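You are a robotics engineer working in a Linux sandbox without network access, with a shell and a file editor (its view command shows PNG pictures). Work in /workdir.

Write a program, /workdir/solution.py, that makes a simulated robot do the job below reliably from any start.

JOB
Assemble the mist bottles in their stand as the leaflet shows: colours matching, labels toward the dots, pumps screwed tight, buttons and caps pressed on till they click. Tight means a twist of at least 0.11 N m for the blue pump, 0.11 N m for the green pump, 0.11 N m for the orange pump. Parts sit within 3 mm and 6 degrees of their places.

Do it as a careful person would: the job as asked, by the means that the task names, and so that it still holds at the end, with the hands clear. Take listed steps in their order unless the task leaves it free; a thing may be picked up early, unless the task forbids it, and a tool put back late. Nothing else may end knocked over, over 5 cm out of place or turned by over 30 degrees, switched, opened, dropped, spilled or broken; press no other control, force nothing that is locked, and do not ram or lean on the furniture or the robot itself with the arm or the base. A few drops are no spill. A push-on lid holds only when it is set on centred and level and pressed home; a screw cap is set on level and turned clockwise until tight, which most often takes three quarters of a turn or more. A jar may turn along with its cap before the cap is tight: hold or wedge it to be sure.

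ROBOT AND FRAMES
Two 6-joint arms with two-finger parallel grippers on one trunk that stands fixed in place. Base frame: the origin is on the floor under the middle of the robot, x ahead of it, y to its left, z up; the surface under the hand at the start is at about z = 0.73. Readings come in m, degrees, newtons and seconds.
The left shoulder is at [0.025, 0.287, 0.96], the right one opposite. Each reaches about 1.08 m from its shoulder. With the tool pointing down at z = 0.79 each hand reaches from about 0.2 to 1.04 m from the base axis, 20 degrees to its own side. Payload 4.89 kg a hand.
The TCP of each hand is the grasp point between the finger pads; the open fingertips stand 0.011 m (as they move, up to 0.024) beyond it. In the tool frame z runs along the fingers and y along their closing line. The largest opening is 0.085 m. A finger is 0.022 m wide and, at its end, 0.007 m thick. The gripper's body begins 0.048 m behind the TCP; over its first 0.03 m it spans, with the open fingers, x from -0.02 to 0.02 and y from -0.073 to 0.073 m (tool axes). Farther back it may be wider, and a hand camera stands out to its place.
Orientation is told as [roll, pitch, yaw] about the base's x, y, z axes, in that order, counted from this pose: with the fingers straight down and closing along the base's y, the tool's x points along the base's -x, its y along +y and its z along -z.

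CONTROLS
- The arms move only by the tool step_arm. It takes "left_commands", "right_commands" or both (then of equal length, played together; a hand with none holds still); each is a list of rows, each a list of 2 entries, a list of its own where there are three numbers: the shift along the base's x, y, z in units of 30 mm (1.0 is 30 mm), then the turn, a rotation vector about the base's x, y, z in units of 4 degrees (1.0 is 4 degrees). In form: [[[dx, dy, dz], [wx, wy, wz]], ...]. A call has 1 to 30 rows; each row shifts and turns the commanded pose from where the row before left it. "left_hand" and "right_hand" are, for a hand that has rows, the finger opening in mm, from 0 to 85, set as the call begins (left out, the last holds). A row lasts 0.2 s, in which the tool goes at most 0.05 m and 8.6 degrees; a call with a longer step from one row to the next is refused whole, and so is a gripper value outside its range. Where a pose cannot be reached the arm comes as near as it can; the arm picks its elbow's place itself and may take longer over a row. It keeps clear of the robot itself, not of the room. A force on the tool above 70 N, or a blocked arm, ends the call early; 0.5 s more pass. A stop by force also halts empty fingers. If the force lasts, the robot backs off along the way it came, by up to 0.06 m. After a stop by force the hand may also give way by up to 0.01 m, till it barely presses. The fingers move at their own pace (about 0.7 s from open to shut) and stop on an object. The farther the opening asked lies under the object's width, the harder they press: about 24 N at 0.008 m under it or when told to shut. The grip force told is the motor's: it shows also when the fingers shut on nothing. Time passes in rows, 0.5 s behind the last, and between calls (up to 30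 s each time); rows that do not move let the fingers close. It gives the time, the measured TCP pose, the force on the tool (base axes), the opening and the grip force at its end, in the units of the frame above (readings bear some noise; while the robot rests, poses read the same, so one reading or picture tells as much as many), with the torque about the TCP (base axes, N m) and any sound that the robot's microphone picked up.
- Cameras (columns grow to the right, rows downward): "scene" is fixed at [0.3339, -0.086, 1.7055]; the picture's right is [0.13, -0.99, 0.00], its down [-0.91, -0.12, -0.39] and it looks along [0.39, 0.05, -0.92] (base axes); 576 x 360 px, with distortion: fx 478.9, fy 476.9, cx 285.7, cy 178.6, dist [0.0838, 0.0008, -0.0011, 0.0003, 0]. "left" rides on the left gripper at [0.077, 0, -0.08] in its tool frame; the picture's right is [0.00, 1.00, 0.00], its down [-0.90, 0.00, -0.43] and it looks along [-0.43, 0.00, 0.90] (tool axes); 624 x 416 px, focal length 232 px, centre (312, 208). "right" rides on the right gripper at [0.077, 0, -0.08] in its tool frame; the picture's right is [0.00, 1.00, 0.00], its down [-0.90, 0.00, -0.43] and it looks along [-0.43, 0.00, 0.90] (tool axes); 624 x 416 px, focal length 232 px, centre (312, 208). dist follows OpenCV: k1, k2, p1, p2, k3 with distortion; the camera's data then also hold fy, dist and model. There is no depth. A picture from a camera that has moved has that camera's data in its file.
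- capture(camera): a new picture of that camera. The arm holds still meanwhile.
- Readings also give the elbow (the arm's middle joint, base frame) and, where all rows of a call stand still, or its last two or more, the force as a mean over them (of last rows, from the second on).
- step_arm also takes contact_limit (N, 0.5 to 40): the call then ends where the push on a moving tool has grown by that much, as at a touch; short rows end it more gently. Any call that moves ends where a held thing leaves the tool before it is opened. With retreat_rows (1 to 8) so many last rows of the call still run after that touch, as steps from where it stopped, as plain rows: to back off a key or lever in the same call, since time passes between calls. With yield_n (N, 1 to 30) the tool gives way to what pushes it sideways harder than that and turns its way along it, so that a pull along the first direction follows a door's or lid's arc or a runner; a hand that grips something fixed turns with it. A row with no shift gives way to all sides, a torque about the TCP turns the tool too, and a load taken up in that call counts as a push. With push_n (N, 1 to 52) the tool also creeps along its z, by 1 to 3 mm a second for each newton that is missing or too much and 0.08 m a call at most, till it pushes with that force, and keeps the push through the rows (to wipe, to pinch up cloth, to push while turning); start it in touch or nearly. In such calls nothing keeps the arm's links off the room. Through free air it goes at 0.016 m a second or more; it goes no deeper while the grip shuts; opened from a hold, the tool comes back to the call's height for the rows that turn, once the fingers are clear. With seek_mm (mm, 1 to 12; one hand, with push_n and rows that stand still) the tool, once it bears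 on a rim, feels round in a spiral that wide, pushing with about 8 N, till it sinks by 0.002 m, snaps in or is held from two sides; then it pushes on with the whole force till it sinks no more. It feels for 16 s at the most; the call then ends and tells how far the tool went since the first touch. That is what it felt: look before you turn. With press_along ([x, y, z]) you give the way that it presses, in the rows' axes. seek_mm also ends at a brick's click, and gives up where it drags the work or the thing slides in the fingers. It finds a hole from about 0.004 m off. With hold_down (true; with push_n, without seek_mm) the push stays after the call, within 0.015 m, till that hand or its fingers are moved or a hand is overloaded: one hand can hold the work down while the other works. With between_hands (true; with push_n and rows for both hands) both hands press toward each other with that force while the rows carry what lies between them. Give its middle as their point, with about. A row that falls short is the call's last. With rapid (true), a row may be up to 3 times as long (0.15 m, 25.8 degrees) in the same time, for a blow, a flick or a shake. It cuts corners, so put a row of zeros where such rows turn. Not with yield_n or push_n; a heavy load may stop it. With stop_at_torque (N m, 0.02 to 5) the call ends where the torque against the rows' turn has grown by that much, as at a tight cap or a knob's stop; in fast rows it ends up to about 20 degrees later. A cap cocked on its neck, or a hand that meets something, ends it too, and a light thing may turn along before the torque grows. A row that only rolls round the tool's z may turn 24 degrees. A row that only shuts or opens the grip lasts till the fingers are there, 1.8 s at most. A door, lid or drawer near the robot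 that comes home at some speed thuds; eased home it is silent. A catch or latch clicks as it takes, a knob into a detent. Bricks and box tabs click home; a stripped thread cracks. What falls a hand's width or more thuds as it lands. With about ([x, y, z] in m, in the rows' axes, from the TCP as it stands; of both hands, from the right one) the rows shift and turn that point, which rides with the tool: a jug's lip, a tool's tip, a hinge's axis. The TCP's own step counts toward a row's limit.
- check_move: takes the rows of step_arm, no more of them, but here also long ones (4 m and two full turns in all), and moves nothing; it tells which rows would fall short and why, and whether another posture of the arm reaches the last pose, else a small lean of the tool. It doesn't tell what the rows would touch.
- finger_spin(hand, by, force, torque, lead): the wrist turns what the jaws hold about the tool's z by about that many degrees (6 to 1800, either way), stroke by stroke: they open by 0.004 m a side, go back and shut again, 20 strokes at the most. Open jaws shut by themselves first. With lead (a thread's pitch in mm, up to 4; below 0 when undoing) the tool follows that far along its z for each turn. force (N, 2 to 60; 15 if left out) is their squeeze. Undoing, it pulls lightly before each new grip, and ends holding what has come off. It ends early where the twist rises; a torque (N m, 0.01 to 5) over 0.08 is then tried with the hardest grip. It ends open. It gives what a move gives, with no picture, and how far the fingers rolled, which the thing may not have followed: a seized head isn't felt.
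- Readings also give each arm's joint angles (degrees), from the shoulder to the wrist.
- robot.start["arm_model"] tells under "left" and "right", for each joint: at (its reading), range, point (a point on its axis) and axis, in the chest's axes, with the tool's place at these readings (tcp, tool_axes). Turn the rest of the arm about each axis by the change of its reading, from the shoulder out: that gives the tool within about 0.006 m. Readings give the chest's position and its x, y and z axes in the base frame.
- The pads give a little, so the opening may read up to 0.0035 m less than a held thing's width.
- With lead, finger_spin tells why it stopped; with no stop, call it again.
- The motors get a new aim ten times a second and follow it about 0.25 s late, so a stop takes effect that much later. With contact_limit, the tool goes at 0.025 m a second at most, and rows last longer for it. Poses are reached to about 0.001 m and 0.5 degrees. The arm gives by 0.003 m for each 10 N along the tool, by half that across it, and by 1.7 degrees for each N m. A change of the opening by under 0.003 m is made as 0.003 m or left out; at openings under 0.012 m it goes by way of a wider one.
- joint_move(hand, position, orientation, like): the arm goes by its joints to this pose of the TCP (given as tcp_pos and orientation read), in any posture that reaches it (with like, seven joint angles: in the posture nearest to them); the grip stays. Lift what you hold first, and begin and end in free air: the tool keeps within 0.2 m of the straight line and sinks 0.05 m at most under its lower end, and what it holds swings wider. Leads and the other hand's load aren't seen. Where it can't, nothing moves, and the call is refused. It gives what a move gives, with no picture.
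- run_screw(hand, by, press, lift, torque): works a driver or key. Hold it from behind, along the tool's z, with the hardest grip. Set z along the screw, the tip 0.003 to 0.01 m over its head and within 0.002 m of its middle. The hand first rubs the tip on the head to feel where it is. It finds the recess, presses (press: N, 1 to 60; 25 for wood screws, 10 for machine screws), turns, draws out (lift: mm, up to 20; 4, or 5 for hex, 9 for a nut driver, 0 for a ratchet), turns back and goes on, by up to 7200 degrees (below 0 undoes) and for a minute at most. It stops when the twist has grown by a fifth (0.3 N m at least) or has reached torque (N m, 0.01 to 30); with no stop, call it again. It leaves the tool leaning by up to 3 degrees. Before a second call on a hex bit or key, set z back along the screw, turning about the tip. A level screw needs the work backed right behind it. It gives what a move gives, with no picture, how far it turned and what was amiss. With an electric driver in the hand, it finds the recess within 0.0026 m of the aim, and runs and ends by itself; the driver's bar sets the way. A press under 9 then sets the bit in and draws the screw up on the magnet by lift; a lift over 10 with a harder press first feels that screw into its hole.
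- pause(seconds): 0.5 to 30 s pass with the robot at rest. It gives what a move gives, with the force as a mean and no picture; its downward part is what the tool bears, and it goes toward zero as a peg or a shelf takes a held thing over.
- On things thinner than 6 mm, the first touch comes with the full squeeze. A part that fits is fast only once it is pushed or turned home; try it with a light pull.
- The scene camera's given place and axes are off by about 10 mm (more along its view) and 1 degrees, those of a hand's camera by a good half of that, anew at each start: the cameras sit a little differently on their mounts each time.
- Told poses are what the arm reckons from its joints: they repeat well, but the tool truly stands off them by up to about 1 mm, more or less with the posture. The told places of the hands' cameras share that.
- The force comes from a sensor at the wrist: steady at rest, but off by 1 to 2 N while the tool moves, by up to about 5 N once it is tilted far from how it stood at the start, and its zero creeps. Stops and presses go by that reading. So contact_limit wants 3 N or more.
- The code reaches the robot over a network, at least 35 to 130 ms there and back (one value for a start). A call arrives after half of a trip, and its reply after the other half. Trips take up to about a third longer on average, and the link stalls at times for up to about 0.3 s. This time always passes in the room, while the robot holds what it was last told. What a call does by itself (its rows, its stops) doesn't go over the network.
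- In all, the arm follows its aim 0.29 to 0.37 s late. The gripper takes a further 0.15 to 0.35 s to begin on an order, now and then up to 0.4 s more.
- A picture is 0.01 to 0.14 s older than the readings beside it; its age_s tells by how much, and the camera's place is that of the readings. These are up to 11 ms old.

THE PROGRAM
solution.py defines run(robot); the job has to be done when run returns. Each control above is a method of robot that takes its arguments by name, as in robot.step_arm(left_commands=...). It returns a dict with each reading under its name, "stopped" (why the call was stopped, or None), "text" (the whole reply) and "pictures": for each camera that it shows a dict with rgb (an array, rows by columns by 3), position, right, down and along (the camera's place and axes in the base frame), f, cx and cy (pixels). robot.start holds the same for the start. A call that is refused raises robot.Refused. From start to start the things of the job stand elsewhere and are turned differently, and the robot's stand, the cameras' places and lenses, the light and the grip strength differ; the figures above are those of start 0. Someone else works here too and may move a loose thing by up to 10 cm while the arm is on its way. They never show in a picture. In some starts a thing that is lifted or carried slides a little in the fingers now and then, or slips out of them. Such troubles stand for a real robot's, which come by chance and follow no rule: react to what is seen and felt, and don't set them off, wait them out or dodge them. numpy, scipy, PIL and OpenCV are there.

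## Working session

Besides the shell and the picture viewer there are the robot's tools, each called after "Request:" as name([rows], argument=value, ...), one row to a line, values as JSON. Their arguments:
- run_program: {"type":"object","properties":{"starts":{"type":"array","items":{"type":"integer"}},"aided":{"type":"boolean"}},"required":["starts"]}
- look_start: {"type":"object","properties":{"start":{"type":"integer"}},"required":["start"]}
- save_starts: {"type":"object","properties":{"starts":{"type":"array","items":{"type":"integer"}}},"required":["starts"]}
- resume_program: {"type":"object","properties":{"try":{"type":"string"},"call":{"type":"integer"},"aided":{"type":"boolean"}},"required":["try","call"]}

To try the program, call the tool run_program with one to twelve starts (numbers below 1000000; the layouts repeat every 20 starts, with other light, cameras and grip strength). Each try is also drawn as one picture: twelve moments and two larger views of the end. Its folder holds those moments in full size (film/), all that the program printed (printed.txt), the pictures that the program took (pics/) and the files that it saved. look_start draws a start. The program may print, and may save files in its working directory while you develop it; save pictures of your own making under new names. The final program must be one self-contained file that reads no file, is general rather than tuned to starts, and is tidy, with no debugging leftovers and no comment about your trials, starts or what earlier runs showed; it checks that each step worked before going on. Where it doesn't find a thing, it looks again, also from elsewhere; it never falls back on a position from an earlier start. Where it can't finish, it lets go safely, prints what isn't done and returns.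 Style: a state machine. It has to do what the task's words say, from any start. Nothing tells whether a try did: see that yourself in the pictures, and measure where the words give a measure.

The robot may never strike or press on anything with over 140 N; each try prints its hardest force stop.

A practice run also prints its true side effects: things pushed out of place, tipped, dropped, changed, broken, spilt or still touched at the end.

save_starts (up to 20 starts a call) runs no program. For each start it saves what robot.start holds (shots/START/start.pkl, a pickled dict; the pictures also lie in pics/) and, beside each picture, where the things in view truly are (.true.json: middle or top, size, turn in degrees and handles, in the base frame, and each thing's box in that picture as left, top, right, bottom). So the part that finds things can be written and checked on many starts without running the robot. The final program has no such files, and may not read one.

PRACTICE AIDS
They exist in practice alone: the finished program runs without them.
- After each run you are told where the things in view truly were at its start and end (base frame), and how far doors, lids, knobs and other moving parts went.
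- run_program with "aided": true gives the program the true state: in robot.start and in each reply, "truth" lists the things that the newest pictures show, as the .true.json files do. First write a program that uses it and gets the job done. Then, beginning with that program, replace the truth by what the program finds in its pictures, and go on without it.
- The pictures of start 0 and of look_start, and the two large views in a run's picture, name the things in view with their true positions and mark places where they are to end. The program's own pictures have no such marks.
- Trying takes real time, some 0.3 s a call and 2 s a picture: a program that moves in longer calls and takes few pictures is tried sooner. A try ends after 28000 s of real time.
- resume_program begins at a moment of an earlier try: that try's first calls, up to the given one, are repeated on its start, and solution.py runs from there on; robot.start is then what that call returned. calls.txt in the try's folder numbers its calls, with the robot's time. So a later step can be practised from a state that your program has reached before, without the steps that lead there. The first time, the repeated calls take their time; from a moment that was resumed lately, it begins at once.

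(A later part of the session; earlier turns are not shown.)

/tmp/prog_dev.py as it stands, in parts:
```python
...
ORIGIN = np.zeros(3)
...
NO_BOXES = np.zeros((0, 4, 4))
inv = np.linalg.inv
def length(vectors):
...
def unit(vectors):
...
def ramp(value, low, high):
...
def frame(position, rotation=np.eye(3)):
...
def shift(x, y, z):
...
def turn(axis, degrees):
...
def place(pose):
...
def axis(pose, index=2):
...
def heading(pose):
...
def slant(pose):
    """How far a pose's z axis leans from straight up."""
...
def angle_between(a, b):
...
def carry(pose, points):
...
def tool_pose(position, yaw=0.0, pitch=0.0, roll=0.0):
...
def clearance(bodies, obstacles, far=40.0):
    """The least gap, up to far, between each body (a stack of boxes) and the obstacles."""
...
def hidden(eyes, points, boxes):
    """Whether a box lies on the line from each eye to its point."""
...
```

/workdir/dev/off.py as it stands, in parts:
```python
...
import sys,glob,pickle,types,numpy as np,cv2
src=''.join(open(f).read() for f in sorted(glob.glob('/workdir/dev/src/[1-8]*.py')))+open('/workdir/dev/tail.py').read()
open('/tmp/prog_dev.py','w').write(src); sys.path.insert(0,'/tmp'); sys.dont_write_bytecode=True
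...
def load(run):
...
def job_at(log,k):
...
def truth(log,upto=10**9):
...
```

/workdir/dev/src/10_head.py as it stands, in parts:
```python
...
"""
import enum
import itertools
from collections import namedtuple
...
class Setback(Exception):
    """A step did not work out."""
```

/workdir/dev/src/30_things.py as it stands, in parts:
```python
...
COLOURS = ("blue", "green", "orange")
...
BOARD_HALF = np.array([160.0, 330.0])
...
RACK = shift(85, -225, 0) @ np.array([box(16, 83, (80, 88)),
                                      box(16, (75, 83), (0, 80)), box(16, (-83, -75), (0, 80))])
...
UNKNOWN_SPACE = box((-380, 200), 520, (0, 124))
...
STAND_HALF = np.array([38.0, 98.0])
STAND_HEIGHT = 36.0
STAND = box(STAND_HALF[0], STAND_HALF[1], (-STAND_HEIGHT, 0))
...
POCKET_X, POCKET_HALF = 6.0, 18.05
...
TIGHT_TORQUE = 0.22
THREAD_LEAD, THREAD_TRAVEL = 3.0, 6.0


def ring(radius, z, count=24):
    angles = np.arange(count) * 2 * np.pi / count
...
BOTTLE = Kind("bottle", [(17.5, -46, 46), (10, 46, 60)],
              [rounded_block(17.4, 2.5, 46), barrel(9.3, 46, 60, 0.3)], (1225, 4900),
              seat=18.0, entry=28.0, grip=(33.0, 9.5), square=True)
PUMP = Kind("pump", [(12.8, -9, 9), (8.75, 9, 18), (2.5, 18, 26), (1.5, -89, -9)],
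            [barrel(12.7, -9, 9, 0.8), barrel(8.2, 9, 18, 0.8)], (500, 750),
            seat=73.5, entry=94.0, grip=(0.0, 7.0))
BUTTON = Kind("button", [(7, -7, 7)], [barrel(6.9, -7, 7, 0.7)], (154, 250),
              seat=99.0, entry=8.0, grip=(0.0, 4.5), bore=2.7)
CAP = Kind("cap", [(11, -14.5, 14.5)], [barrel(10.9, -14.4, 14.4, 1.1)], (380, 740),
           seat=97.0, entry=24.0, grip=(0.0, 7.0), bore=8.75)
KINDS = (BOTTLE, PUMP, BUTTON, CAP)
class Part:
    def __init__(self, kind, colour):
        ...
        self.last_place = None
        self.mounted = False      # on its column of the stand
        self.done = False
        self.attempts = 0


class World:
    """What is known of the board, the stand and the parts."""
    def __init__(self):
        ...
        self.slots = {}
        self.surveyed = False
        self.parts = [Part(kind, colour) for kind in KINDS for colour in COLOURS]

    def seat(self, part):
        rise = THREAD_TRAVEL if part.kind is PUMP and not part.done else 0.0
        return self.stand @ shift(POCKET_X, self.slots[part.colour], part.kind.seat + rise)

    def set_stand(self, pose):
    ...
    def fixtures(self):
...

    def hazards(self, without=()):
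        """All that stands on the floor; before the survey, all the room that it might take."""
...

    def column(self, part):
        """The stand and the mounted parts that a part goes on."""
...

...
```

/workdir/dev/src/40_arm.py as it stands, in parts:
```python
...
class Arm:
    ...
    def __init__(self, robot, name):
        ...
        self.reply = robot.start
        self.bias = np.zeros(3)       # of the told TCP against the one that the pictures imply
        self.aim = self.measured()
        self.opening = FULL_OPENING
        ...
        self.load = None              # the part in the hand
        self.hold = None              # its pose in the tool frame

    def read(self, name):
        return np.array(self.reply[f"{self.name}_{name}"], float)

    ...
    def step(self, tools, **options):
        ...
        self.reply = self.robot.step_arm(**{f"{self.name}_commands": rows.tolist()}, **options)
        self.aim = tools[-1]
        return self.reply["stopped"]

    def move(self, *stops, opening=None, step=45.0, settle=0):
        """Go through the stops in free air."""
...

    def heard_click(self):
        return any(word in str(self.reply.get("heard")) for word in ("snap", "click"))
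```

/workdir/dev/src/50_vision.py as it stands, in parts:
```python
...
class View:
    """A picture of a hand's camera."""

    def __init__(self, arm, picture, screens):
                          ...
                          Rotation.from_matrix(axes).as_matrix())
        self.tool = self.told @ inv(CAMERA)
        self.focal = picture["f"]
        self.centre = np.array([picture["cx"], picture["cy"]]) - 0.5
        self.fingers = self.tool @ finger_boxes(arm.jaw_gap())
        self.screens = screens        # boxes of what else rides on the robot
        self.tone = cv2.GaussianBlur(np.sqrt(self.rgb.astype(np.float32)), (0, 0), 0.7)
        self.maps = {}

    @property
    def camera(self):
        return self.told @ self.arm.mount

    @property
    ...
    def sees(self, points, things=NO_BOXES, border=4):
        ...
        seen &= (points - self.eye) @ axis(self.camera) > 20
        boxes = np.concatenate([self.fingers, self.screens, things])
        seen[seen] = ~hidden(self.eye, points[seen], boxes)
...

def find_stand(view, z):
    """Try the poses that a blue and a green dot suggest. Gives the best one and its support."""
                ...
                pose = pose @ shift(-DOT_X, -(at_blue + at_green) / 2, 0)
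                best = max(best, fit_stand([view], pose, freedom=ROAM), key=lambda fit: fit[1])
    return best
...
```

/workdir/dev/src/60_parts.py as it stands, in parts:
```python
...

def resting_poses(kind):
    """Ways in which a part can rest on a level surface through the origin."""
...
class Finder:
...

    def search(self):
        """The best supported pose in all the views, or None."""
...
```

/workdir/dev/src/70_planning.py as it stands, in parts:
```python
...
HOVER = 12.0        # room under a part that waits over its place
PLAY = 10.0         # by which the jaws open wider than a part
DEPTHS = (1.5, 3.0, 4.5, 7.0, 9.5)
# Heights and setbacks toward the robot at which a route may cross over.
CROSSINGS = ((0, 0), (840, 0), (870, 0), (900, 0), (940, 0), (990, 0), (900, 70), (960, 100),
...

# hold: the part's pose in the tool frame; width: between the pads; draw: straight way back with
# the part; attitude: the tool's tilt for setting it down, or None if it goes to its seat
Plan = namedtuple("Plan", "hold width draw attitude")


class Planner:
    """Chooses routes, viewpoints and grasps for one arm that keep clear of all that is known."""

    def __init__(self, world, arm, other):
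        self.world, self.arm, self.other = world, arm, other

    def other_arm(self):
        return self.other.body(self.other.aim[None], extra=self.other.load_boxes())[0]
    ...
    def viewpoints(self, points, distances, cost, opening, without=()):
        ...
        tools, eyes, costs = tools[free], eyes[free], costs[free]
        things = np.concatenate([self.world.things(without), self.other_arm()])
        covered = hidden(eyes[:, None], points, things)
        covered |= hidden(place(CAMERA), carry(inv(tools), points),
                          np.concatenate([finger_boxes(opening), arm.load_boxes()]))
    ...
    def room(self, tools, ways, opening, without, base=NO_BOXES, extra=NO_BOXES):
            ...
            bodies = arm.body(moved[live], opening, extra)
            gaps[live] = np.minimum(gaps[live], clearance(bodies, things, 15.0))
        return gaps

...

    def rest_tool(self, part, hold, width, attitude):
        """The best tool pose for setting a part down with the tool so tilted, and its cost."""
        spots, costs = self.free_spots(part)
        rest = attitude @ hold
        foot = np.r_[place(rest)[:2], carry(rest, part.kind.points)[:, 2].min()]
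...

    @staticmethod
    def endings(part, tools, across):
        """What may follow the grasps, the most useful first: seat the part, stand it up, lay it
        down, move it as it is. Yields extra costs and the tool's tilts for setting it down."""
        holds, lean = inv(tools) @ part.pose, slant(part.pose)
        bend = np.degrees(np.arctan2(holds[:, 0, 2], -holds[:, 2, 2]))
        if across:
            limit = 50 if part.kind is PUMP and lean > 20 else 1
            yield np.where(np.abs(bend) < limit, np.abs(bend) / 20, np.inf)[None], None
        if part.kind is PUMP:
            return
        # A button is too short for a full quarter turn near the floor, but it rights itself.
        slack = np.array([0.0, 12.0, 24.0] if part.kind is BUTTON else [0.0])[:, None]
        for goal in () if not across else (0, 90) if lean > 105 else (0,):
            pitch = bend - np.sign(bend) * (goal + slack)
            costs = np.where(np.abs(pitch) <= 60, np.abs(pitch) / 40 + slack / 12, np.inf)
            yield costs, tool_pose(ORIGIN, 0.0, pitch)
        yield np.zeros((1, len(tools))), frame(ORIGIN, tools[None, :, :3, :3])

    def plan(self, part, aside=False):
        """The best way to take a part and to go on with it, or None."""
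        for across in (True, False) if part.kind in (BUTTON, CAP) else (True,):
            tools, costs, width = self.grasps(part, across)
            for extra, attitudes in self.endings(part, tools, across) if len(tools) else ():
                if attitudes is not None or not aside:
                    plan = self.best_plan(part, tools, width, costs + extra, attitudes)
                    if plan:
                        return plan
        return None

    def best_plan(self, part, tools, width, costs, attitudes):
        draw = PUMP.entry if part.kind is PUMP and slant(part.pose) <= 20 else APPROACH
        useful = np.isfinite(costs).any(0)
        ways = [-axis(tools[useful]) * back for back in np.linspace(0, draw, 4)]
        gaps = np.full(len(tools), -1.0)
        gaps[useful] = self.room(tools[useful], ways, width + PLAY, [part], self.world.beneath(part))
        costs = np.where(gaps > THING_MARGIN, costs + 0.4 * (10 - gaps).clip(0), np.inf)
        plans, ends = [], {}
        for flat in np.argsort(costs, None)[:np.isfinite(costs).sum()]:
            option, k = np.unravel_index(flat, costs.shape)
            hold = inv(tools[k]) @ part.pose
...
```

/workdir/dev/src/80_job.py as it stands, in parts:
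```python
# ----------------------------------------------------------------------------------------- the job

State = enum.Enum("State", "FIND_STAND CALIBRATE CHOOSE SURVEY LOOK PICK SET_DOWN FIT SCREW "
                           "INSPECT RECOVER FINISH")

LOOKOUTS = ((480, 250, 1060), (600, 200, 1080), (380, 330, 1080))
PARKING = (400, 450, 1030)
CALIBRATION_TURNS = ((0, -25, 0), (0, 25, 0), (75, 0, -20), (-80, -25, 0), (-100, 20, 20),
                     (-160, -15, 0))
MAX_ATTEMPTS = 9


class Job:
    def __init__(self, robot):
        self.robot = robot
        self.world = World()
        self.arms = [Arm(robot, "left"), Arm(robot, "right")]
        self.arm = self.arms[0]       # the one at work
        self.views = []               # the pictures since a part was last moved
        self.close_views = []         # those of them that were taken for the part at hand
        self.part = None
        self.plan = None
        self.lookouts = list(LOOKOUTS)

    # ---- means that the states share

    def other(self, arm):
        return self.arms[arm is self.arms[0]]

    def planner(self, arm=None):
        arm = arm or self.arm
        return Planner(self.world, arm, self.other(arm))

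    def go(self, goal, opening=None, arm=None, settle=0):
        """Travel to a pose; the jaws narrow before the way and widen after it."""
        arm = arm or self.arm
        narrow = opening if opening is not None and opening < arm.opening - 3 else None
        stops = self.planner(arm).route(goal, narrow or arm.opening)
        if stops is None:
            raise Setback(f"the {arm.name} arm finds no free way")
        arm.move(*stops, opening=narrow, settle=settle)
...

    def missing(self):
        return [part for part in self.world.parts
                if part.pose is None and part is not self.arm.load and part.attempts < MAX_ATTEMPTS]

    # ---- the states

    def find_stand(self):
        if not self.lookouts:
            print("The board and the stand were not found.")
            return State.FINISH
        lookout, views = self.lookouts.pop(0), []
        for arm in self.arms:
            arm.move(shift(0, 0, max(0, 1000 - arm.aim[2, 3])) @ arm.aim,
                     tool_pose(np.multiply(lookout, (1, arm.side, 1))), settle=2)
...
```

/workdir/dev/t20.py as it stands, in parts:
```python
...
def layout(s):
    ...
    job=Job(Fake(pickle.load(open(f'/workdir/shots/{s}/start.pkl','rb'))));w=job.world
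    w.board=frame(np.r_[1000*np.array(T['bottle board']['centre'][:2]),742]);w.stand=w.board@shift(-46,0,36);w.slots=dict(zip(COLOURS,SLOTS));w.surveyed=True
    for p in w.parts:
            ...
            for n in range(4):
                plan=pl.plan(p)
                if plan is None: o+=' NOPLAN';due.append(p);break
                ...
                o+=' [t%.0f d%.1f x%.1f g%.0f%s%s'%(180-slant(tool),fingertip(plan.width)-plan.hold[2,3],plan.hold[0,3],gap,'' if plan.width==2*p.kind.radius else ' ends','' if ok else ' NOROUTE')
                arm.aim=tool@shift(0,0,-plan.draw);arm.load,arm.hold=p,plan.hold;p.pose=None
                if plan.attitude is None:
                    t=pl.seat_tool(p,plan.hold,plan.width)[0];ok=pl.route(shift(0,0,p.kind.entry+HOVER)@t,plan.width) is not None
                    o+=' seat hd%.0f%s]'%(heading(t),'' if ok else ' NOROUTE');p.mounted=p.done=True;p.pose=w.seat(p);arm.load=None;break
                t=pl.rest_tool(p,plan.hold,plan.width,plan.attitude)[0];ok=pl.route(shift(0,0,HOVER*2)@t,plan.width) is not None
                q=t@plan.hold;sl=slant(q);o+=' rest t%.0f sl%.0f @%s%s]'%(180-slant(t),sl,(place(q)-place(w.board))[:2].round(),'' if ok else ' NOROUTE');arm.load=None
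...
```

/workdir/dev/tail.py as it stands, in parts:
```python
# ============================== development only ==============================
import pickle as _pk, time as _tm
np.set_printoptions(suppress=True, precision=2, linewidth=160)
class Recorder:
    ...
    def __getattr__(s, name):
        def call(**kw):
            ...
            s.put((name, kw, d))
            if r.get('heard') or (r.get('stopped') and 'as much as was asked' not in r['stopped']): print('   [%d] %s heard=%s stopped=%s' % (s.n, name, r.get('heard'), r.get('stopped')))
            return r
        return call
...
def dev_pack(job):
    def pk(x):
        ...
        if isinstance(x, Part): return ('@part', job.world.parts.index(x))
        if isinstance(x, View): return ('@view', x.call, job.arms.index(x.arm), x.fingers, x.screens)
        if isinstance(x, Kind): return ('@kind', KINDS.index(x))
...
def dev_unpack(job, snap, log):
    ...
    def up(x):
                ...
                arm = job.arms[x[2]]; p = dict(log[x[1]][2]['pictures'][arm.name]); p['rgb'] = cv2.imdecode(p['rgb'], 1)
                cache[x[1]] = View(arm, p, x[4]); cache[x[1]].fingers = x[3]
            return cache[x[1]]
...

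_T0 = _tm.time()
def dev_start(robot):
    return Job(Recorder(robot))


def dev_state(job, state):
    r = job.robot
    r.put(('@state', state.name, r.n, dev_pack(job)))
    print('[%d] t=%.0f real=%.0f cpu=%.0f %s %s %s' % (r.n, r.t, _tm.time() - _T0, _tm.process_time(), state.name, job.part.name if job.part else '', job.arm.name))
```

```bash
cd /workdir/dev; python - <<'E'
import re
def sub(p,pairs):
    s=open(p).read()
    for a,b in pairs:
        assert s.count(a)==1,(p,a,s.count(a))
        s=s.replace(a,b)
    open(p,'w').write(s)
def between(p,a,b):
    s=open(p).read(); i=s.index(a); return s[i:s.index(b,i)] if b else s[i:]

sub('src/10_head.py',[('import enum\n','import copy\nimport enum\n')])
p='src/30_things.py'
sub(p,[('THREAD_LEAD, THREAD_TRAVEL = 3.0, 6.0\n','THREAD_LEAD, THREAD_TRAVEL = 3.0, 6.0\nCLICK_FORCE = 20.0\nMAX_ATTEMPTS = 16\n'),
('''        self.mounted = False      # on its column of the stand
        self.done = False
        self.attempts = 0
''','''        self.held = False
        self.mounted = False      # on its column of the stand
        self.done = False
        self.inspected = False
        self.attempts = 0
'''),
('        self.surveyed = False\n',''),
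('''    def seat(self, part):
''','''    def missing(self):
        return [part for part in self.parts
                if part.pose is None and not part.held and part.attempts < MAX_ATTEMPTS]

    def due(self, kind):
        """The parts of a kind that are still to be done and have something to go on."""
        unready = {part.colour for part in self.parts
                   if KINDS.index(part.kind) < KINDS.index(kind) and not part.done}
        return [part for part in self.parts if part.kind is kind and not part.done
                and part.colour not in unready and part.attempts < MAX_ATTEMPTS]

    def seat(self, part):
'''),
(between(p,'    def hazards','    def column'),'''    def hazards(self):
        """All that stands on the floor; while a bottle is missing, all the room it might take."""
        unknown = [self.board @ UNKNOWN_SPACE] * any(part.kind is BOTTLE for part in self.missing())
        return np.array([*self.things(), *unknown])

''')])

p='src/40_arm.py'
sub(p,[('''        self.bias = np.zeros(3)       # of the told TCP against the one that the pictures imply
''','''        self.offset = np.zeros(3)     # makes the places of its camera agree with the other arm's
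        self.bias = np.zeros(3)       # of the told TCP against the one that the pictures imply
'''),
('''        self.hold = None              # its pose in the tool frame
''','''        self.hold = None              # its pose in the tool frame
        self.way_out = None           # where to back off to while the hand is among things
        self.clicked = False
'''),
('''        self.aim = tools[-1]
        return self.reply["stopped"]
''','''        self.aim = tools[-1]
        self.clicked |= any(word in str(self.reply.get("heard")) for word in ("snap", "click"))
        return self.reply["stopped"]
'''),
(between(p,'    def heard_click',None),'''    def back_off(self):
        if self.way_out is not None:
            way_out, self.way_out = self.way_out, None
            self.move(way_out)

    def screw(self, degrees, **options):
        """Turn what is between the jaws, stroke by stroke; tell how far, and whether it stopped."""
        lead = THREAD_LEAD * float(np.sign(degrees))
        self.reply = self.robot.finger_spin(hand=self.name, by=degrees, lead=lead, **options)
        self.aim, self.opening = self.measured(), self.jaw_gap()
        return abs(float(self.reply["fingers rolled"])), "torque asked for" in self.reply["text"]


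''')])

p='src/50_vision.py'
sub(p,[('''        self.tool = self.told @ inv(CAMERA)
''',''),
('''        self.fingers = self.tool @ finger_boxes(arm.jaw_gap())
        self.screens = screens        # boxes of what else rides on the robot
''','''        self.screens = np.concatenate([self.tool @ finger_boxes(arm.jaw_gap()), screens])
'''),
('''    """A picture of a hand's camera."""
''','''    """A picture of a hand's camera. Its screens are the boxes of the robot and what it holds."""
'''),
('''    @property
    def camera(self):
        return self.told @ self.arm.mount
''','''    def unscreened(self):
        view = copy.copy(self)
        view.screens = NO_BOXES
        return view

    @property
    def tool(self):
        return frame(self.arm.offset) @ self.told @ inv(CAMERA)

    @property
    def camera(self):
        return frame(self.arm.offset) @ self.told @ self.arm.mount
'''),
('np.concatenate([self.fingers, self.screens, things])','np.concatenate([self.screens, things])'),
('def find_stand(view, z):','def find_stand(view, z, things=NO_BOXES):'),
('fit_stand([view], pose, freedom=ROAM), key','fit_stand([view], pose, things, ROAM), key'),
])

p='src/60_parts.py'
sub(p,[(between(p,'    def search',None),'''    def fit(self, point, freedom=SLIDE):
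        """The best pose near a point, at rest or else leaning, and its support."""
        pose, backing = self.fit_at(point, freedom)
        if 0.1 < backing < WELL_BORNE_OUT and len(self.views) > 1:
            leaning, more = self.fit_leaning(point)
            if more > backing + 0.15:
                return leaning, more
        return pose, backing

    def follow(self, pose, rise=0.0):
        """Fit a pose that is nearly known. Gives it and its support, or None if it is hidden."""
        turns = self.kind.square or 5 < slant(pose) < 175
        if len(self.measure(pose, 2).weights) < 16:
            return pose, None
        return refine(pose, np.diag([3, 3, rise, 0, 0, 5 * turns]), self.measure, (5, 3, 2, 2))

    def search(self):
        """The merit and the pose of the best fit in all the views; no pose if there is none."""
        best = 0.0, None
        for point, views in self.hints():
            nearest = sorted(views, key=lambda view: length(view.eye - point))[:3]
            pose, backing = Finder(self.world, self.part, nearest).fit(point)
            raised = self.ground(point[None])[0] > self.world.board[2, 3] + 10
            usual = raised == (self.kind is PUMP) and min(slant(pose), abs(slant(pose) - 90)) < 1
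            merit = backing - 0.3 / len(views) + 0.15 * usual
            if merit > max(best[0], 0.35) and not self.is_gone(pose):
                best = merit, pose
        return best

    def faces(self, pose):
        """The frames of a bottle's sides or of another part's ends, z pointing outward."""
        if self.kind is BOTTLE:
            return pose @ turn(Z, np.arange(0, 360, 90.0)) @ turn(Y, -90.0) @ shift(0, 0, 17.5)
        return pose @ turn(Y, np.array([180.0, 0.0])) @ shift(0, 0, self.kind.half_length)

    def mark(self, view, face):
        """How clearly a view shows a face with the label or the hole (1) or without it (-1)."""
        if self.kind is BOTTLE:
            inside, outside = (place(shift(*np.mgrid[low:low + 19:3, -9:10:3], 0)).reshape(-1, 3)
                               for low in (7, -28))
        else:
            inside = np.concatenate([ring(self.kind.bore * share, 0, 8) for share in (0.3, 0.6)])
            outside = ring(self.kind.bore + (self.kind.radius - self.kind.bore) * 0.55, 0)
        inside, outside = carry(face, inside), carry(face, outside)
        seen = view.sees(inside, self.things)
        weight = ramp(axis(face) @ unit(view.eye - place(face)), 0.15, 0.5) * (seen.mean() > 0.6)
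        if not weight:
            return 0.0
        if self.kind is BOTTLE:
            colour = view.sample(view.likeness(self.part.colour), view.project(inside[seen]))
            return weight * (1 - 2 * ramp(colour.mean(), 0.45, 0.85))
        hole, rim = (np.median(view.sample(view.tone, view.project(points)).sum(-1))
                     for points in (inside[seen], outside))
        return weight * (1 - 2 * ramp((hole / max(rim, 1.0)) ** 2, 0.4, 1.0))

    def orient(self, pose):
        """Turn a pose so that the label or the hole is where the views show it.

        Gives the pose, how sure that is, and the directions in which faces are still unseen.
        """
        if self.kind is PUMP or (self.kind is BOTTLE and slant(pose) > 20):
            return pose, np.inf, np.zeros((0, 3))
        faces = self.faces(pose)
        marks = np.array([[self.mark(view, face) for face in faces] for view in self.views])
        best, second = np.argsort(-marks.sum(0))[:2]
        flip = turn(Z, 90.0 * best) if self.kind is BOTTLE else turn(Y, 180.0 * best)
        unseen = (np.abs(marks).sum(0) < 0.5) & (axis(faces)[:, 2] > -0.5)
        return pose @ flip, (marks[:, best] - marks[:, second]).sum(), axis(faces)[unseen]


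'''),
('''def resting_poses(kind):''','''BORNE_OUT, WELL_BORNE_OUT = 0.35, 0.5       # shares of a part's outline


def resting_poses(kind):''')])

p='src/70_planning.py'
sub(p,[(between(p,'# hold: the part','class Planner'),'''# hold: the part's pose in the tool frame; width: between the pads; draw: straight way back with
# the part; direct: whether it goes to its seat, or is first set down for a better grasp
Plan = namedtuple("Plan", "hold width draw direct")


'''),
('''    def __init__(self, world, arm, other):
        self.world, self.arm, self.other = world, arm, other
''','''    def __init__(self, world, arm, other):
        self.world, self.arm, self.other = world, arm, other
        self.brush = 0.0              # how far the fingers may push a loose button or cap aside
'''),
('''        things = np.concatenate([self.world.things(without), self.other_arm()])
        things = things[~np.isclose(things[:, None], base).all((2, 3)).any(1)]
''','''        light = [part for part in self.world.parts if part.kind.bore and not part.mounted]
        things = np.concatenate([self.world.things([*without, *light]), self.other_arm()])
        things = things[~np.isclose(things[:, None], base).all((2, 3)).any(1)]
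        light = self.world.part_boxes([part for part in self.world.parts
                                       if part in without or part not in light])
'''),
('''            gaps[live] = np.minimum(gaps[live], clearance(bodies, things, 15.0))
''','''            gaps[live] = np.min([gaps[live], clearance(bodies, things, 15.0),
                                 clearance(bodies, light, 15.0) + self.brush], 0)
'''),
('''    def rest_tool(self, part, hold, width, attitude):
        """The best tool pose for setting a part down with the tool so tilted, and its cost."""
        spots, costs = self.free_spots(part)
''','''    def rest_tool(self, part, hold, width, pitch):
        """The best tool pose for setting a part down with the tool so tilted, and its cost."""
        spots, costs = self.free_spots(part)
        attitude = tool_pose(ORIGIN, 0.0, pitch)
'''),
(between(p,'    @staticmethod\n    def endings',None),'''    @staticmethod
    def endings(part, holds):
        """What may follow some grasps, the most useful first: seat the part, stand it up, lay it
        down, stand it on its head. Yields costs, and the tool's tilts for setting it down."""
        bend = np.degrees(np.arctan2(holds[:, 0, 2], -holds[:, 2, 2]))
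        if abs(holds[0, 1, 2]) > 0.5:
            yield np.zeros((1, len(holds))), np.zeros((1, len(holds)))
            return
        lying_pump = part.kind is PUMP and part.pose is not None and slant(part.pose) > 20
        yield np.where(np.abs(bend) < (50 if lying_pump else 1), np.abs(bend) / 20, np.inf)[None], None
        # A button is too short for a full quarter turn near the floor, but it rights itself.
        slack = np.array([0.0, 12.0, 24.0] if part.kind is BUTTON else [0.0])[:, None]
        for goal in {BOTTLE: (0, 90), PUMP: (90,)}.get(part.kind, (0, 90, 180)):
            pitch = bend - np.where(bend < 0, -1, 1) * (goal + slack)
            yield np.where(np.abs(pitch) <= 62, np.abs(pitch) / 40 + slack / 12, np.inf), pitch

    def plan(self, part, aside=False):
        """The best way to take a part and to go on with it, or None."""
        for across in (True, False) if part.kind.bore else (True,):
            tools, costs, width = self.grasps(part, across)
            for extra, pitches in self.endings(part, inv(tools) @ part.pose) if len(tools) else ():
                if pitches is not None or not aside:
                    plan = self.best_plan(part, tools, width, costs + extra, pitches)
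                    if plan:
                        return plan
        return None

    def best_plan(self, part, tools, width, costs, pitches):
        draw = PUMP.entry if part.kind is PUMP and slant(part.pose) <= 20 else APPROACH
        useful = np.isfinite(costs).any(0)
        ways = [-axis(tools[useful]) * back for back in np.linspace(0, draw, 4)]
        gaps = np.full(len(tools), -1.0)
        gaps[useful] = self.room(tools[useful], ways, width + PLAY, [part], self.world.beneath(part))
        costs = np.where(gaps > THING_MARGIN, costs + 0.4 * (10 - gaps).clip(0), np.inf)
        plans, ends = [], {}
        for flat in np.argsort(costs, None)[:np.isfinite(costs).sum()]:
            option, k = np.unravel_index(flat, costs.shape)
            hold = inv(tools[k]) @ part.pose
            key = (option, *hold[:3, (0 if part.kind.square else 2):].round(1).ravel())
            if key not in ends:
                ends[key] = (self.seat_tool(part, hold, width) if pitches is None
                             else self.rest_tool(part, hold, width, pitches[option, k]))
            if ends[key]:
                plan = Plan(hold, width, draw, pitches is None)
                plans.append((costs[option, k] + ends[key][1], plan))
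            if len(plans) == 4 or len(ends) > 40:
                break
        return min(plans, key=lambda plan: plan[0])[1] if plans else None

    def resting_place(self, part, hold, width):
        """The most useful pose in which a part that is held so can be set down, or None."""
        for costs, pitches in self.endings(part, hold[None]):
            for option in np.nonzero(np.isfinite(costs[:, 0]))[0] if pitches is not None else ():
                end = self.rest_tool(part, hold, width, pitches[option, 0])
                if end:
                    return end[0] @ hold
        return None

    def bracing_tools(self):
        """Tool poses, the best first, in which the fingertips press on the stand's front strip."""
        world, other = self.world, self.other
        x, y, yaw, pitch, spin = np.array(list(itertools.product(
            (-32, -28), np.arange(-77.5, 78, 15.5), (-40, -20, 0, 20, 40), (-55, -45, -35),
            (0, 180)))).T
        tools = world.stand @ tool_pose(np.c_[x, y, 0 * x], yaw, pitch) @ turn(Z, spin)
        tools = tools @ shift(np.where(spin, 11, -11), 0, -fingertip(BRACING_OPENING))
        stand = world.stand @ STAND[None]
        gaps = self.room(frame(2 * Z) @ tools, [ORIGIN, 25 * Z, 25 * Z - axis(tools) * APPROACH],
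                         BRACING_OPENING, [], stand)
        swept = other.body(other.aim @ turn(Z, np.arange(0, 360, 30.0)), FULL_OPENING)[:, :-4]
        apart = clearance(self.arm.body(tools, BRACING_OPENING), swept.reshape(-1, 4, 4))
        overhang = 17 * np.abs(np.sin(np.radians(yaw))) - x - STAND_HALF[0]
        costs = (np.abs(self.arm.spin(tools)) / 200 + np.abs(yaw) / 60 + np.abs(y) / 200
                 + 0.3 * (8 - gaps).clip(0) + 0.05 * (40 - apart))
        keep = (gaps > THING_MARGIN) & (apart > 12) & (overhang < -2)
        return tools[keep][np.argsort(costs[keep])]


'''),
('PLAY = 10.0         # by which the jaws open wider than a part\n','PLAY = 10.0         # by which the jaws open wider than a part\nBRACING_OPENING = 20.0\n')])

p='src/80_job.py'
s=open(p).read()
head=s[:s.index('# ---')] if False else ''
open(p,'w').write('''# ----------------------------------------------------------------------------------------- the job

State = enum.Enum("State", "FIND_BOARD CALIBRATE SURVEY CHOOSE LOOK PLAN PICK SET_DOWN FIT SCREW "
                           "INSPECT RECOVER FINISH")

LOOKOUTS = ((480, 250, 1060), (600, 200, 1080), (380, 330, 1080))
PARKING = (400, 450, 1030)
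# Yaw, pitch and roll of the tool, and how far to the side of the picture the stand is.
CALIBRATION_VIEWS = ((0, -25, 0, 0.45), (0, 25, 0, -0.45), (75, 0, -20, 0.3), (-80, -25, 0, -0.5),
                     (-100, 20, 20, 0.5), (-160, -15, 0, 0))
BRACING_FORCE = 15.0
MAX_SETBACKS = 60


def sameness(ways, target, views):
    """How much each direction from a target repeats those of some views."""
    return sum(2 * np.exp((ways @ unit(view.eye - target) - 1) / 0.35) for view in views)


class Job:
    """The state machine. Each state is a method that does its step and names the next state."""

    def __init__(self, robot):
        self.robot = robot
        self.world = World()
        self.arms = [Arm(robot, "left"), Arm(robot, "right")]
        self.arm = self.arms[0]       # the one at work
        self.views = []               # the pictures since a part was last moved
        self.close_views = []         # those of them that were taken for the part at hand
        self.part = None
        self.aside = False            # whether it is only to be moved out of the way
        self.plan_made = None
        self.origin = None            # its pose when it was taken
        self.lookouts = list(LOOKOUTS)
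        self.setbacks = 0

    # ---- moving

    def other(self, arm):
        return self.arms[arm is self.arms[0]]

    def planner(self, arm=None):
        arm = arm or self.arm
        return Planner(self.world, arm, self.other(arm))

    def go(self, goal, opening=None, arm=None, settle=0):
        """Travel to a pose; the jaws narrow before the way and widen after it."""
        arm = arm or self.arm
        narrow = opening if opening is not None and opening < arm.opening - 3 else None
        stops = self.planner(arm).route(goal, narrow or arm.opening)
        if stops is None:
            raise Setback(f"the {arm.name} arm finds no free way")
        arm.move(*stops, opening=narrow, settle=settle)
        if opening is not None and opening > arm.opening + 1:
            arm.set_jaws(opening)

    def park(self, arm):
        goal = tool_pose(np.multiply(PARKING, (1, arm.side, 1)))
        if length(place(arm.aim) - place(goal)) > 20:
            self.go(goal, arm=arm)

    def use(self, arm):
        self.park(self.other(arm))
        self.arm = arm

    def arm_near(self, point):
        return self.arm if abs(point[1]) < 60 else self.arms[int(point[1] < 0)]

    def let_go(self, pose):
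        """Open the jaws and back off along the fingers; the part stays in the given pose."""
        arm, part = self.arm, self.part
        arm.set_jaws(self.plan_made.width + PLAY)
        arm.load, part.held, part.pose, part.last_place = None, False, pose, place(pose)
        self.views, self.close_views = [], []
        arm.way_out = arm.aim @ shift(0, 0, -APPROACH)
        arm.back_off()

    # ---- seeing

    def snap(self, arm=None):
        """Take a picture; it also tells just where the tool stands."""
        arm = arm or self.arm
        picture = self.robot.capture(camera=arm.name)["pictures"][arm.name]
        screens = np.concatenate([self.planner(arm).other_arm(), arm.aim @ arm.load_boxes()])
        view = View(arm, picture, screens)
        arm.bias += 0.2 * (place(arm.measured()) - place(view.tool))
        arm.aim = view.tool
        self.views = self.views[-24:] + [view]
        return view

    def look_at(self, points, distances, cost, without=(), opening=40.0):
        opening = None if self.arm.load else min(self.arm.opening, opening)
        planner = self.planner()
        width = opening or self.arm.opening
        for tool in planner.viewpoints(points, distances, cost, width, without)[:12]:
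            if planner.route(tool, width):
                self.go(tool, opening, settle=2)
                return self.snap()
        raise Setback("there is no viewpoint")

    def review(self):
        """Forget loose parts whose places are seen empty, and look for the unknown ones."""
        world = self.world
        for part in world.parts:
            if part.pose is not None and not part.mounted:
                if Finder(world, part, self.views[-1:]).is_gone(part.pose):
                    part.pose = None
        for kinds, colour in itertools.product(([BOTTLE], [PUMP, CAP, BUTTON]), COLOURS):
            finds = {part: Finder(world, part, self.views).search() for part in world.missing()
                     if part.kind in kinds and part.colour == colour}
            taken = []
            for part in sorted(finds, key=lambda part: -finds[part][0]):
                pose = finds[part][1]
                if pose is not None and any(length(place(pose) - other) < 60 for other in taken):
                    pose = Finder(world, part, self.views).search()[1]
                if pose is not None:
                    part.pose, part.last_place = pose, place(pose)
                    taken.append(place(pose))

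    def follow_stand(self, view):
        """Measure the stand anew; if it has been moved, look for it."""
        world = self.world
        stand, backing = fit_stand([view], world.stand, world.part_boxes())
        earlier = []
        while backing < 0.5:
            if len(earlier) == 4:
                raise Setback("the stand is not to be found")
            target = place(world.stand)
            view = self.look_at(carry(world.stand, ring(40, 0, 6)), (330, 380), lambda ways:
                                3 * (1 - ways @ unit(Z - 0.6 * X)) + sameness(ways, target, earlier),
                                world.parts)
            earlier.append(view)
            found = find_stand(view, world.stand[2, 3])[0]
            if found is not None:
                riders = [part.pose @ part.kind.boxes for part in world.parts if part.mounted]
                riders = found @ inv(world.stand) @ np.concatenate([NO_BOXES] + riders)
                stand, backing = fit_stand([view], found, riders)
        world.set_stand(stand)

    def check_grip(self):
        if abs(self.arm.jaw_gap() - self.plan_made.width + 1) > 3.8:
            raise Setback(f"the {self.part.name} is not in the hand")

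    def follow_load(self, view, doubt=(3.0, 3.0, 5.0)):
        """Measure how the part sits between the pads: along x and z, and turned about y."""
        arm = self.arm
        self.check_grip()
        x, y, z = view.tool[:3, :3].T
        freedom = np.array([(*x, 0, 0, 0), (*z, 0, 0, 0), (0, 0, 0, *y)]) * np.c_[list(doubt)]
        finder = Finder(self.world, self.part, [view.unscreened()])
        before = support(finder.measure(view.tool @ arm.hold, 2))
        pose, backing = refine(view.tool @ arm.hold, freedom, finder.measure, (10, 6, 3, 2, 2))
        dev_note("load", (place(inv(view.tool) @ pose) - place(arm.hold)), angle_between(view.tool @ arm.hold, pose), before, backing)
        if backing > before + 0.12:
            arm.hold = inv(view.tool) @ pose

    def hover(self, target, rise):
        """Bring the part to wait above a target, which is asked for anew after each picture."""
        arm = self.arm
        for _ in range(5):
            self.go(shift(0, 0, rise) @ target() @ inv(arm.hold), settle=2)
            view = self.snap()
            self.follow_load(view)
            if self.plan_made.direct:
                self.follow_stand(view)
            above = shift(0, 0, rise) @ target() @ inv(arm.hold)
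            if length(place(above) - place(arm.aim)) < 4 and angle_between(above, arm.aim) < 3:
                return above
        raise Setback(f"the {self.part.name} does not come to rest over its place")

    # ---- the states

    def find_board(self):
        if not self.lookouts:
            print("The board and the stand were not found.")
            return State.FINISH
        lookout, self.views = self.lookouts.pop(0), []
        for arm in self.arms:
            arm.move(shift(0, 0, max(0, 1000 - arm.aim[2, 3])) @ arm.aim,
                     tool_pose(np.multiply(lookout, (1, arm.side, 1))), settle=2)
            self.snap(arm)
        self.world.board = find_board(self.views)
        if self.world.board is None:
            return State.FIND_BOARD
        for view in self.views:
            view.arm.board_colour = board_colour(view, self.world.board)
        fits = [find_stand(view, self.world.board[2, 3] + STAND_HEIGHT) for view in self.views]
        stand, backing = max(fits, key=lambda fit: fit[1])
        if backing < 0.35:
            return State.FIND_BOARD
        self.world.stand = stand
        return State.CALIBRATE

    def calibrate(self):
        """Find out from views of the stand how each camera sits on its hand."""
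        world = self.world
        for arm in self.arms:
            self.use(arm)
            for yaw, pitch, roll, aside in CALIBRATION_VIEWS:
                attitude = tool_pose(ORIGIN, yaw * arm.side, pitch, roll * arm.side)
                sight = unit(np.array([aside * arm.side, -0.3, 1]))
                spots = carry(attitude @ CAMERA, np.arange(180, 380, 15)[:, None] * sight)
                tools = frame(place(world.stand) - spots) @ attitude
                tools = tools[arm.reaches(tools)]
                tools = tools[clearance(arm.body(tools), self.planner().obstacles()) > 12]
                if len(tools) and self.planner().route(tools[0], arm.opening):
                    self.go(tools[0], settle=2)
                    self.snap()
            views = [view for view in self.views if view.arm is arm]
            stand, backing = calibrate(arm, views, world.stand)
            dev_note("calibrated", len(views), backing, place(stand), heading(stand), place(arm.mount))
            if backing < 0.4 or len(views) < 4:
                arm.mount = np.eye(4)
                return State.FIND_BOARD
            if arm is self.arms[0]:
                world.stand = stand
            elif length(place(world.stand) - place(stand)) < 6:
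                arm.offset = arm.offset + place(world.stand) - place(stand)
        world.slots = read_dots(self.views, world.stand)
        world.board[2, 3] = world.stand[2, 3] - STAND_HEIGHT
        world.board = fit_board(self.views, world.board, world.fixtures())[0]
        self.review()
        return State.SURVEY

    def survey(self):
        """Look wherever a missing part may lie unseen, the likeliest places first."""
        world = self.world
        grid = place(shift(*np.mgrid[-330:211:20, -470:471:20], 0))
        cells = carry(world.board, grid)
        cells[..., 2] = world.height(cells.reshape(-1, 3)).reshape(grid.shape[:2]) + 7
        odds = np.exp(-length((np.abs(grid[..., :2]) - BOARD_HALF).clip(0)) / 150)
        odds[hidden(cells + 60 * Z, cells, world.fixtures()[len(RACK):])] = 0
        for _ in range(12):
            if not world.missing():
                break
            chance = odds * sum(1 if part.last_place is None else
                                0.05 + np.exp(-(length((cells - part.last_place)[..., :2]) / 130) ** 2)
                                for part in world.missing())
            for view in self.views:
                chance *= 1 - 0.8 * view.sees(cells, world.things()) * ramp(
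                    length(cells - view.eye), 480, 330)
            best = np.unravel_index((chance * gaussian_filter(chance, 3)).argmax(), chance.shape)
            target = cells[best]
            odds[length(cells - target) < 30] *= 0.3
            self.use(self.arm_near(target))
            earlier = [view for view in self.views if view.sees(target[None], world.things())[0]]
            try:
                self.look_at(target + ring(6, 0, 4), (270, 330), lambda ways: 2 * (1 - ways[:, 2])
                             + sameness(ways, target, earlier), opening=FULL_OPENING)
            except Setback:
                odds[length(cells - target) < 60] = 0
            self.review()
        for part in world.missing():
            print(f"The {part.name} was not found.")
            part.attempts += MAX_ATTEMPTS // 3 + 1
        return State.CHOOSE

    def choose(self):
        """Take up the next part in the leaflet's order."""
        world = self.world
        self.close_views, self.aside = [], False
        for kind in KINDS:
            due = world.due(kind)
            if any(part.pose is None for part in due):
                return State.SURVEY
            if due:
                self.part = min(due, key=lambda part: (
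                    part.attempts, length(place(part.pose) - place(world.stand) + 150 * X)))
                return State.SCREW if self.part.mounted else State.LOOK
            if any(part.done and not part.inspected for part in world.parts):
                return State.INSPECT
        return State.FINISH

    def look(self):
        """Measure the part from close by, and see where its label or its hole is."""
        world, part = self.world, self.part
        if not self.close_views:
            self.use(self.arm_near(place(part.pose)))
        unseen = np.zeros((0, 3))
        if self.close_views or not part.kind.square:
            unseen = Finder(world, part, self.close_views).orient(part.pose)[2]

        def cost(ways):
            return (((np.degrees(np.arcsin(ways[:, 2])) - 48) / 25) ** 2
                    + sameness(ways, place(part.pose), self.close_views)
                    - 2 * ramp(ways @ unseen.T, 0.2, 0.6).sum(1))

        distances = (170, 210) if part.kind is BOTTLE else (120, 150, 190)
        view = self.look_at(carry(part.pose, part.kind.points[::4]), distances, cost, [part])
        self.close_views.append(view)
        finder = Finder(world, part, self.close_views)
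        if Finder(world, part, [view]).is_gone(part.pose):
            return self.lose_sight([part])
        pose, backing = finder.fit(place(part.pose), SLIDE_AND_RISE)
        pose, sure, _ = finder.orient(pose)
        if len(self.close_views) > 1:
            pose, backing = refine(pose, SLIDE_AND_RISE, finder.measure, (2,))
        dev_note("look", place(pose), slant(pose), backing, sure)
        if backing > BORNE_OUT:
            part.pose, part.last_place = pose, place(pose)
        if len(self.close_views) < (2 if backing > WELL_BORNE_OUT and sure > 0.8 else 4):
            return State.LOOK
        if backing > BORNE_OUT:
            return State.PLAN
        return self.lose_sight([other for other in world.parts
                                if other.colour == part.colour and not other.mounted])

    def lose_sight(self, parts):
        print(f"The {self.part.name} is not where it was seen.")
        self.part.attempts += 1
        for part in parts:
            part.pose = None
        self.views = self.views[-1:]
        self.review()
        return State.CHOOSE

    def plan(self):
        """Choose a grasp; where there is none, try the other arm, and then make room."""
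        world, part = self.world, self.part
        part.attempts += 1
        for arm in (self.arm, self.other(self.arm)):
            planner = self.planner(arm)
            planner.brush = np.clip(3.0 * (part.attempts - 1), 0, 9)
            if arm is not self.arm:
                self.use(arm)
            self.plan_made = planner.plan(part, self.aside)
            if self.plan_made:
                return State.PICK
        print(f"There is no room to take the {part.name}.")
        near = [other for other in world.parts if other is not part and not other.mounted
                and other.pose is not None and other.kind is not PUMP
                and length(place(other.pose) - place(part.pose)) < 90]
        if part.attempts > 3 and near and not self.aside:
            self.part = min(near, key=lambda other: length(place(other.pose) - place(part.pose))
                            + 20 * other.attempts)
            self.close_views, self.aside = [], True
            return State.LOOK
        return State.CHOOSE

    def pick(self):
        arm, part, plan = self.arm, self.part, self.plan_made
        self.go(part.pose @ inv(plan.hold) @ shift(0, 0, -APPROACH), plan.width + PLAY, settle=2)
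        pose, backing = Finder(self.world, part, [self.snap()]).follow(part.pose)
        dev_note("before", place(pose) - place(part.pose), angle_between(pose, part.pose), backing)
        if backing is not None and (backing < BORNE_OUT or length(place(pose - part.pose)) > 4):
            print(f"The {part.name} has moved.")
            self.close_views = []
            return State.LOOK
        part.pose, goal = pose, pose @ inv(plan.hold)
        arm.way_out = goal @ shift(0, 0, -APPROACH)
        arm.move(goal @ shift(0, 0, -APPROACH + 12))
        left = arm.feel(goal)
        if left > 2.5:
            raise Setback(f"the fingers met something on their way to the {part.name}")
        if left:
            arm.move(arm.aim @ shift(0, 0, -0.7))
        arm.set_jaws(plan.width - SQUEEZE)
        self.check_grip()
        view = self.snap()
        arm.load, arm.hold, self.origin = part, plan.hold.copy(), pose
        arm.hold[[0, 2], 3] = place(inv(view.tool) @ pose)[[0, 2]]
        part.held, part.pose, self.views = True, None, []
        self.follow_load(view)
        arm.way_out = arm.aim @ shift(0, 0, -plan.draw)
        arm.back_off()
        self.check_grip()
        return State.FIT if plan.direct else State.SET_DOWN

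    def set_down(self):
        """Stand or lay the part on a free spot; failing that, put it back where it was."""
        arm, part, rise = self.arm, self.part, 2 * HOVER
        self.plan_made = self.plan_made._replace(direct=False)
        self.follow_load(self.snap())
        target = self.planner().resting_place(part, arm.hold, self.plan_made.width)
        if target is None:
            target, rise = self.origin, self.plan_made.draw
        arm.way_out = above = self.hover(lambda: target, rise)
        arm.move(above)
        left = arm.feel(shift(0, 0, -rise - 3) @ above, step=2.5)
        dev_note("set down", left)
        if left > 9:
            raise Setback(f"the {part.name} met something on its way down")
        self.let_go(arm.aim @ arm.hold)
        return State.CHOOSE if self.aside or part.attempts >= MAX_ATTEMPTS else State.LOOK

    def fit(self):
        """Lower the part onto its seat, and press a button or a cap till it clicks."""
        world, arm, part, kind = self.world, self.arm, self.part, self.part.kind
        end = self.planner().seat_tool(part, arm.hold, self.plan_made.width)
        if end is None:
            print(f"The {part.name} cannot be seated as it is held.")
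            return State.SET_DOWN
        spin = inv(world.seat(part)) @ end[0] @ arm.hold
        rise = kind.entry + HOVER
        arm.way_out = above = self.hover(lambda: world.seat(part) @ spin, rise)
        arm.move(above, settle=1)
        dev_aim(self)
        arm.clicked, goal = False, shift(0, 0, -rise - 2) @ above
        left = arm.feel(shift(0, 0, 22) @ goal) if rise > 40 else 0
        left = left + 22 if left else arm.feel(goal, step=2.0)
        dev_note("lowered", left, arm.read("contact_force"), arm.clicked)
        if left > 5.5:
            arm.push(8.0, seek_mm=4)
            dev_note("sought", arm.reply["text"][:300])
            left = arm.feel(frame((*place(arm.aim)[:2], goal[2, 3]), goal[:3, :3]), step=2.0)
            dev_note("lowered", left, arm.read("contact_force"), arm.clicked)
        if left > 5.5:
            raise Setback(f"the {part.name} does not go in")
        if kind.bore and not arm.clicked:
            arm.push(CLICK_FORCE)
            if not arm.clicked:
                raise Setback(f"the {part.name} does not click")
        self.check_grip()
        part.mounted, part.done = True, kind is not PUMP
        if kind is PUMP and slant(arm.aim) > 178:
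            arm.load, part.held, part.pose = None, False, world.seat(part)
            return State.SCREW
        self.let_go(world.seat(part))
        return State.CHOOSE

    def screw(self):
        """One hand holds the stand down while the other turns the pump until it is tight."""
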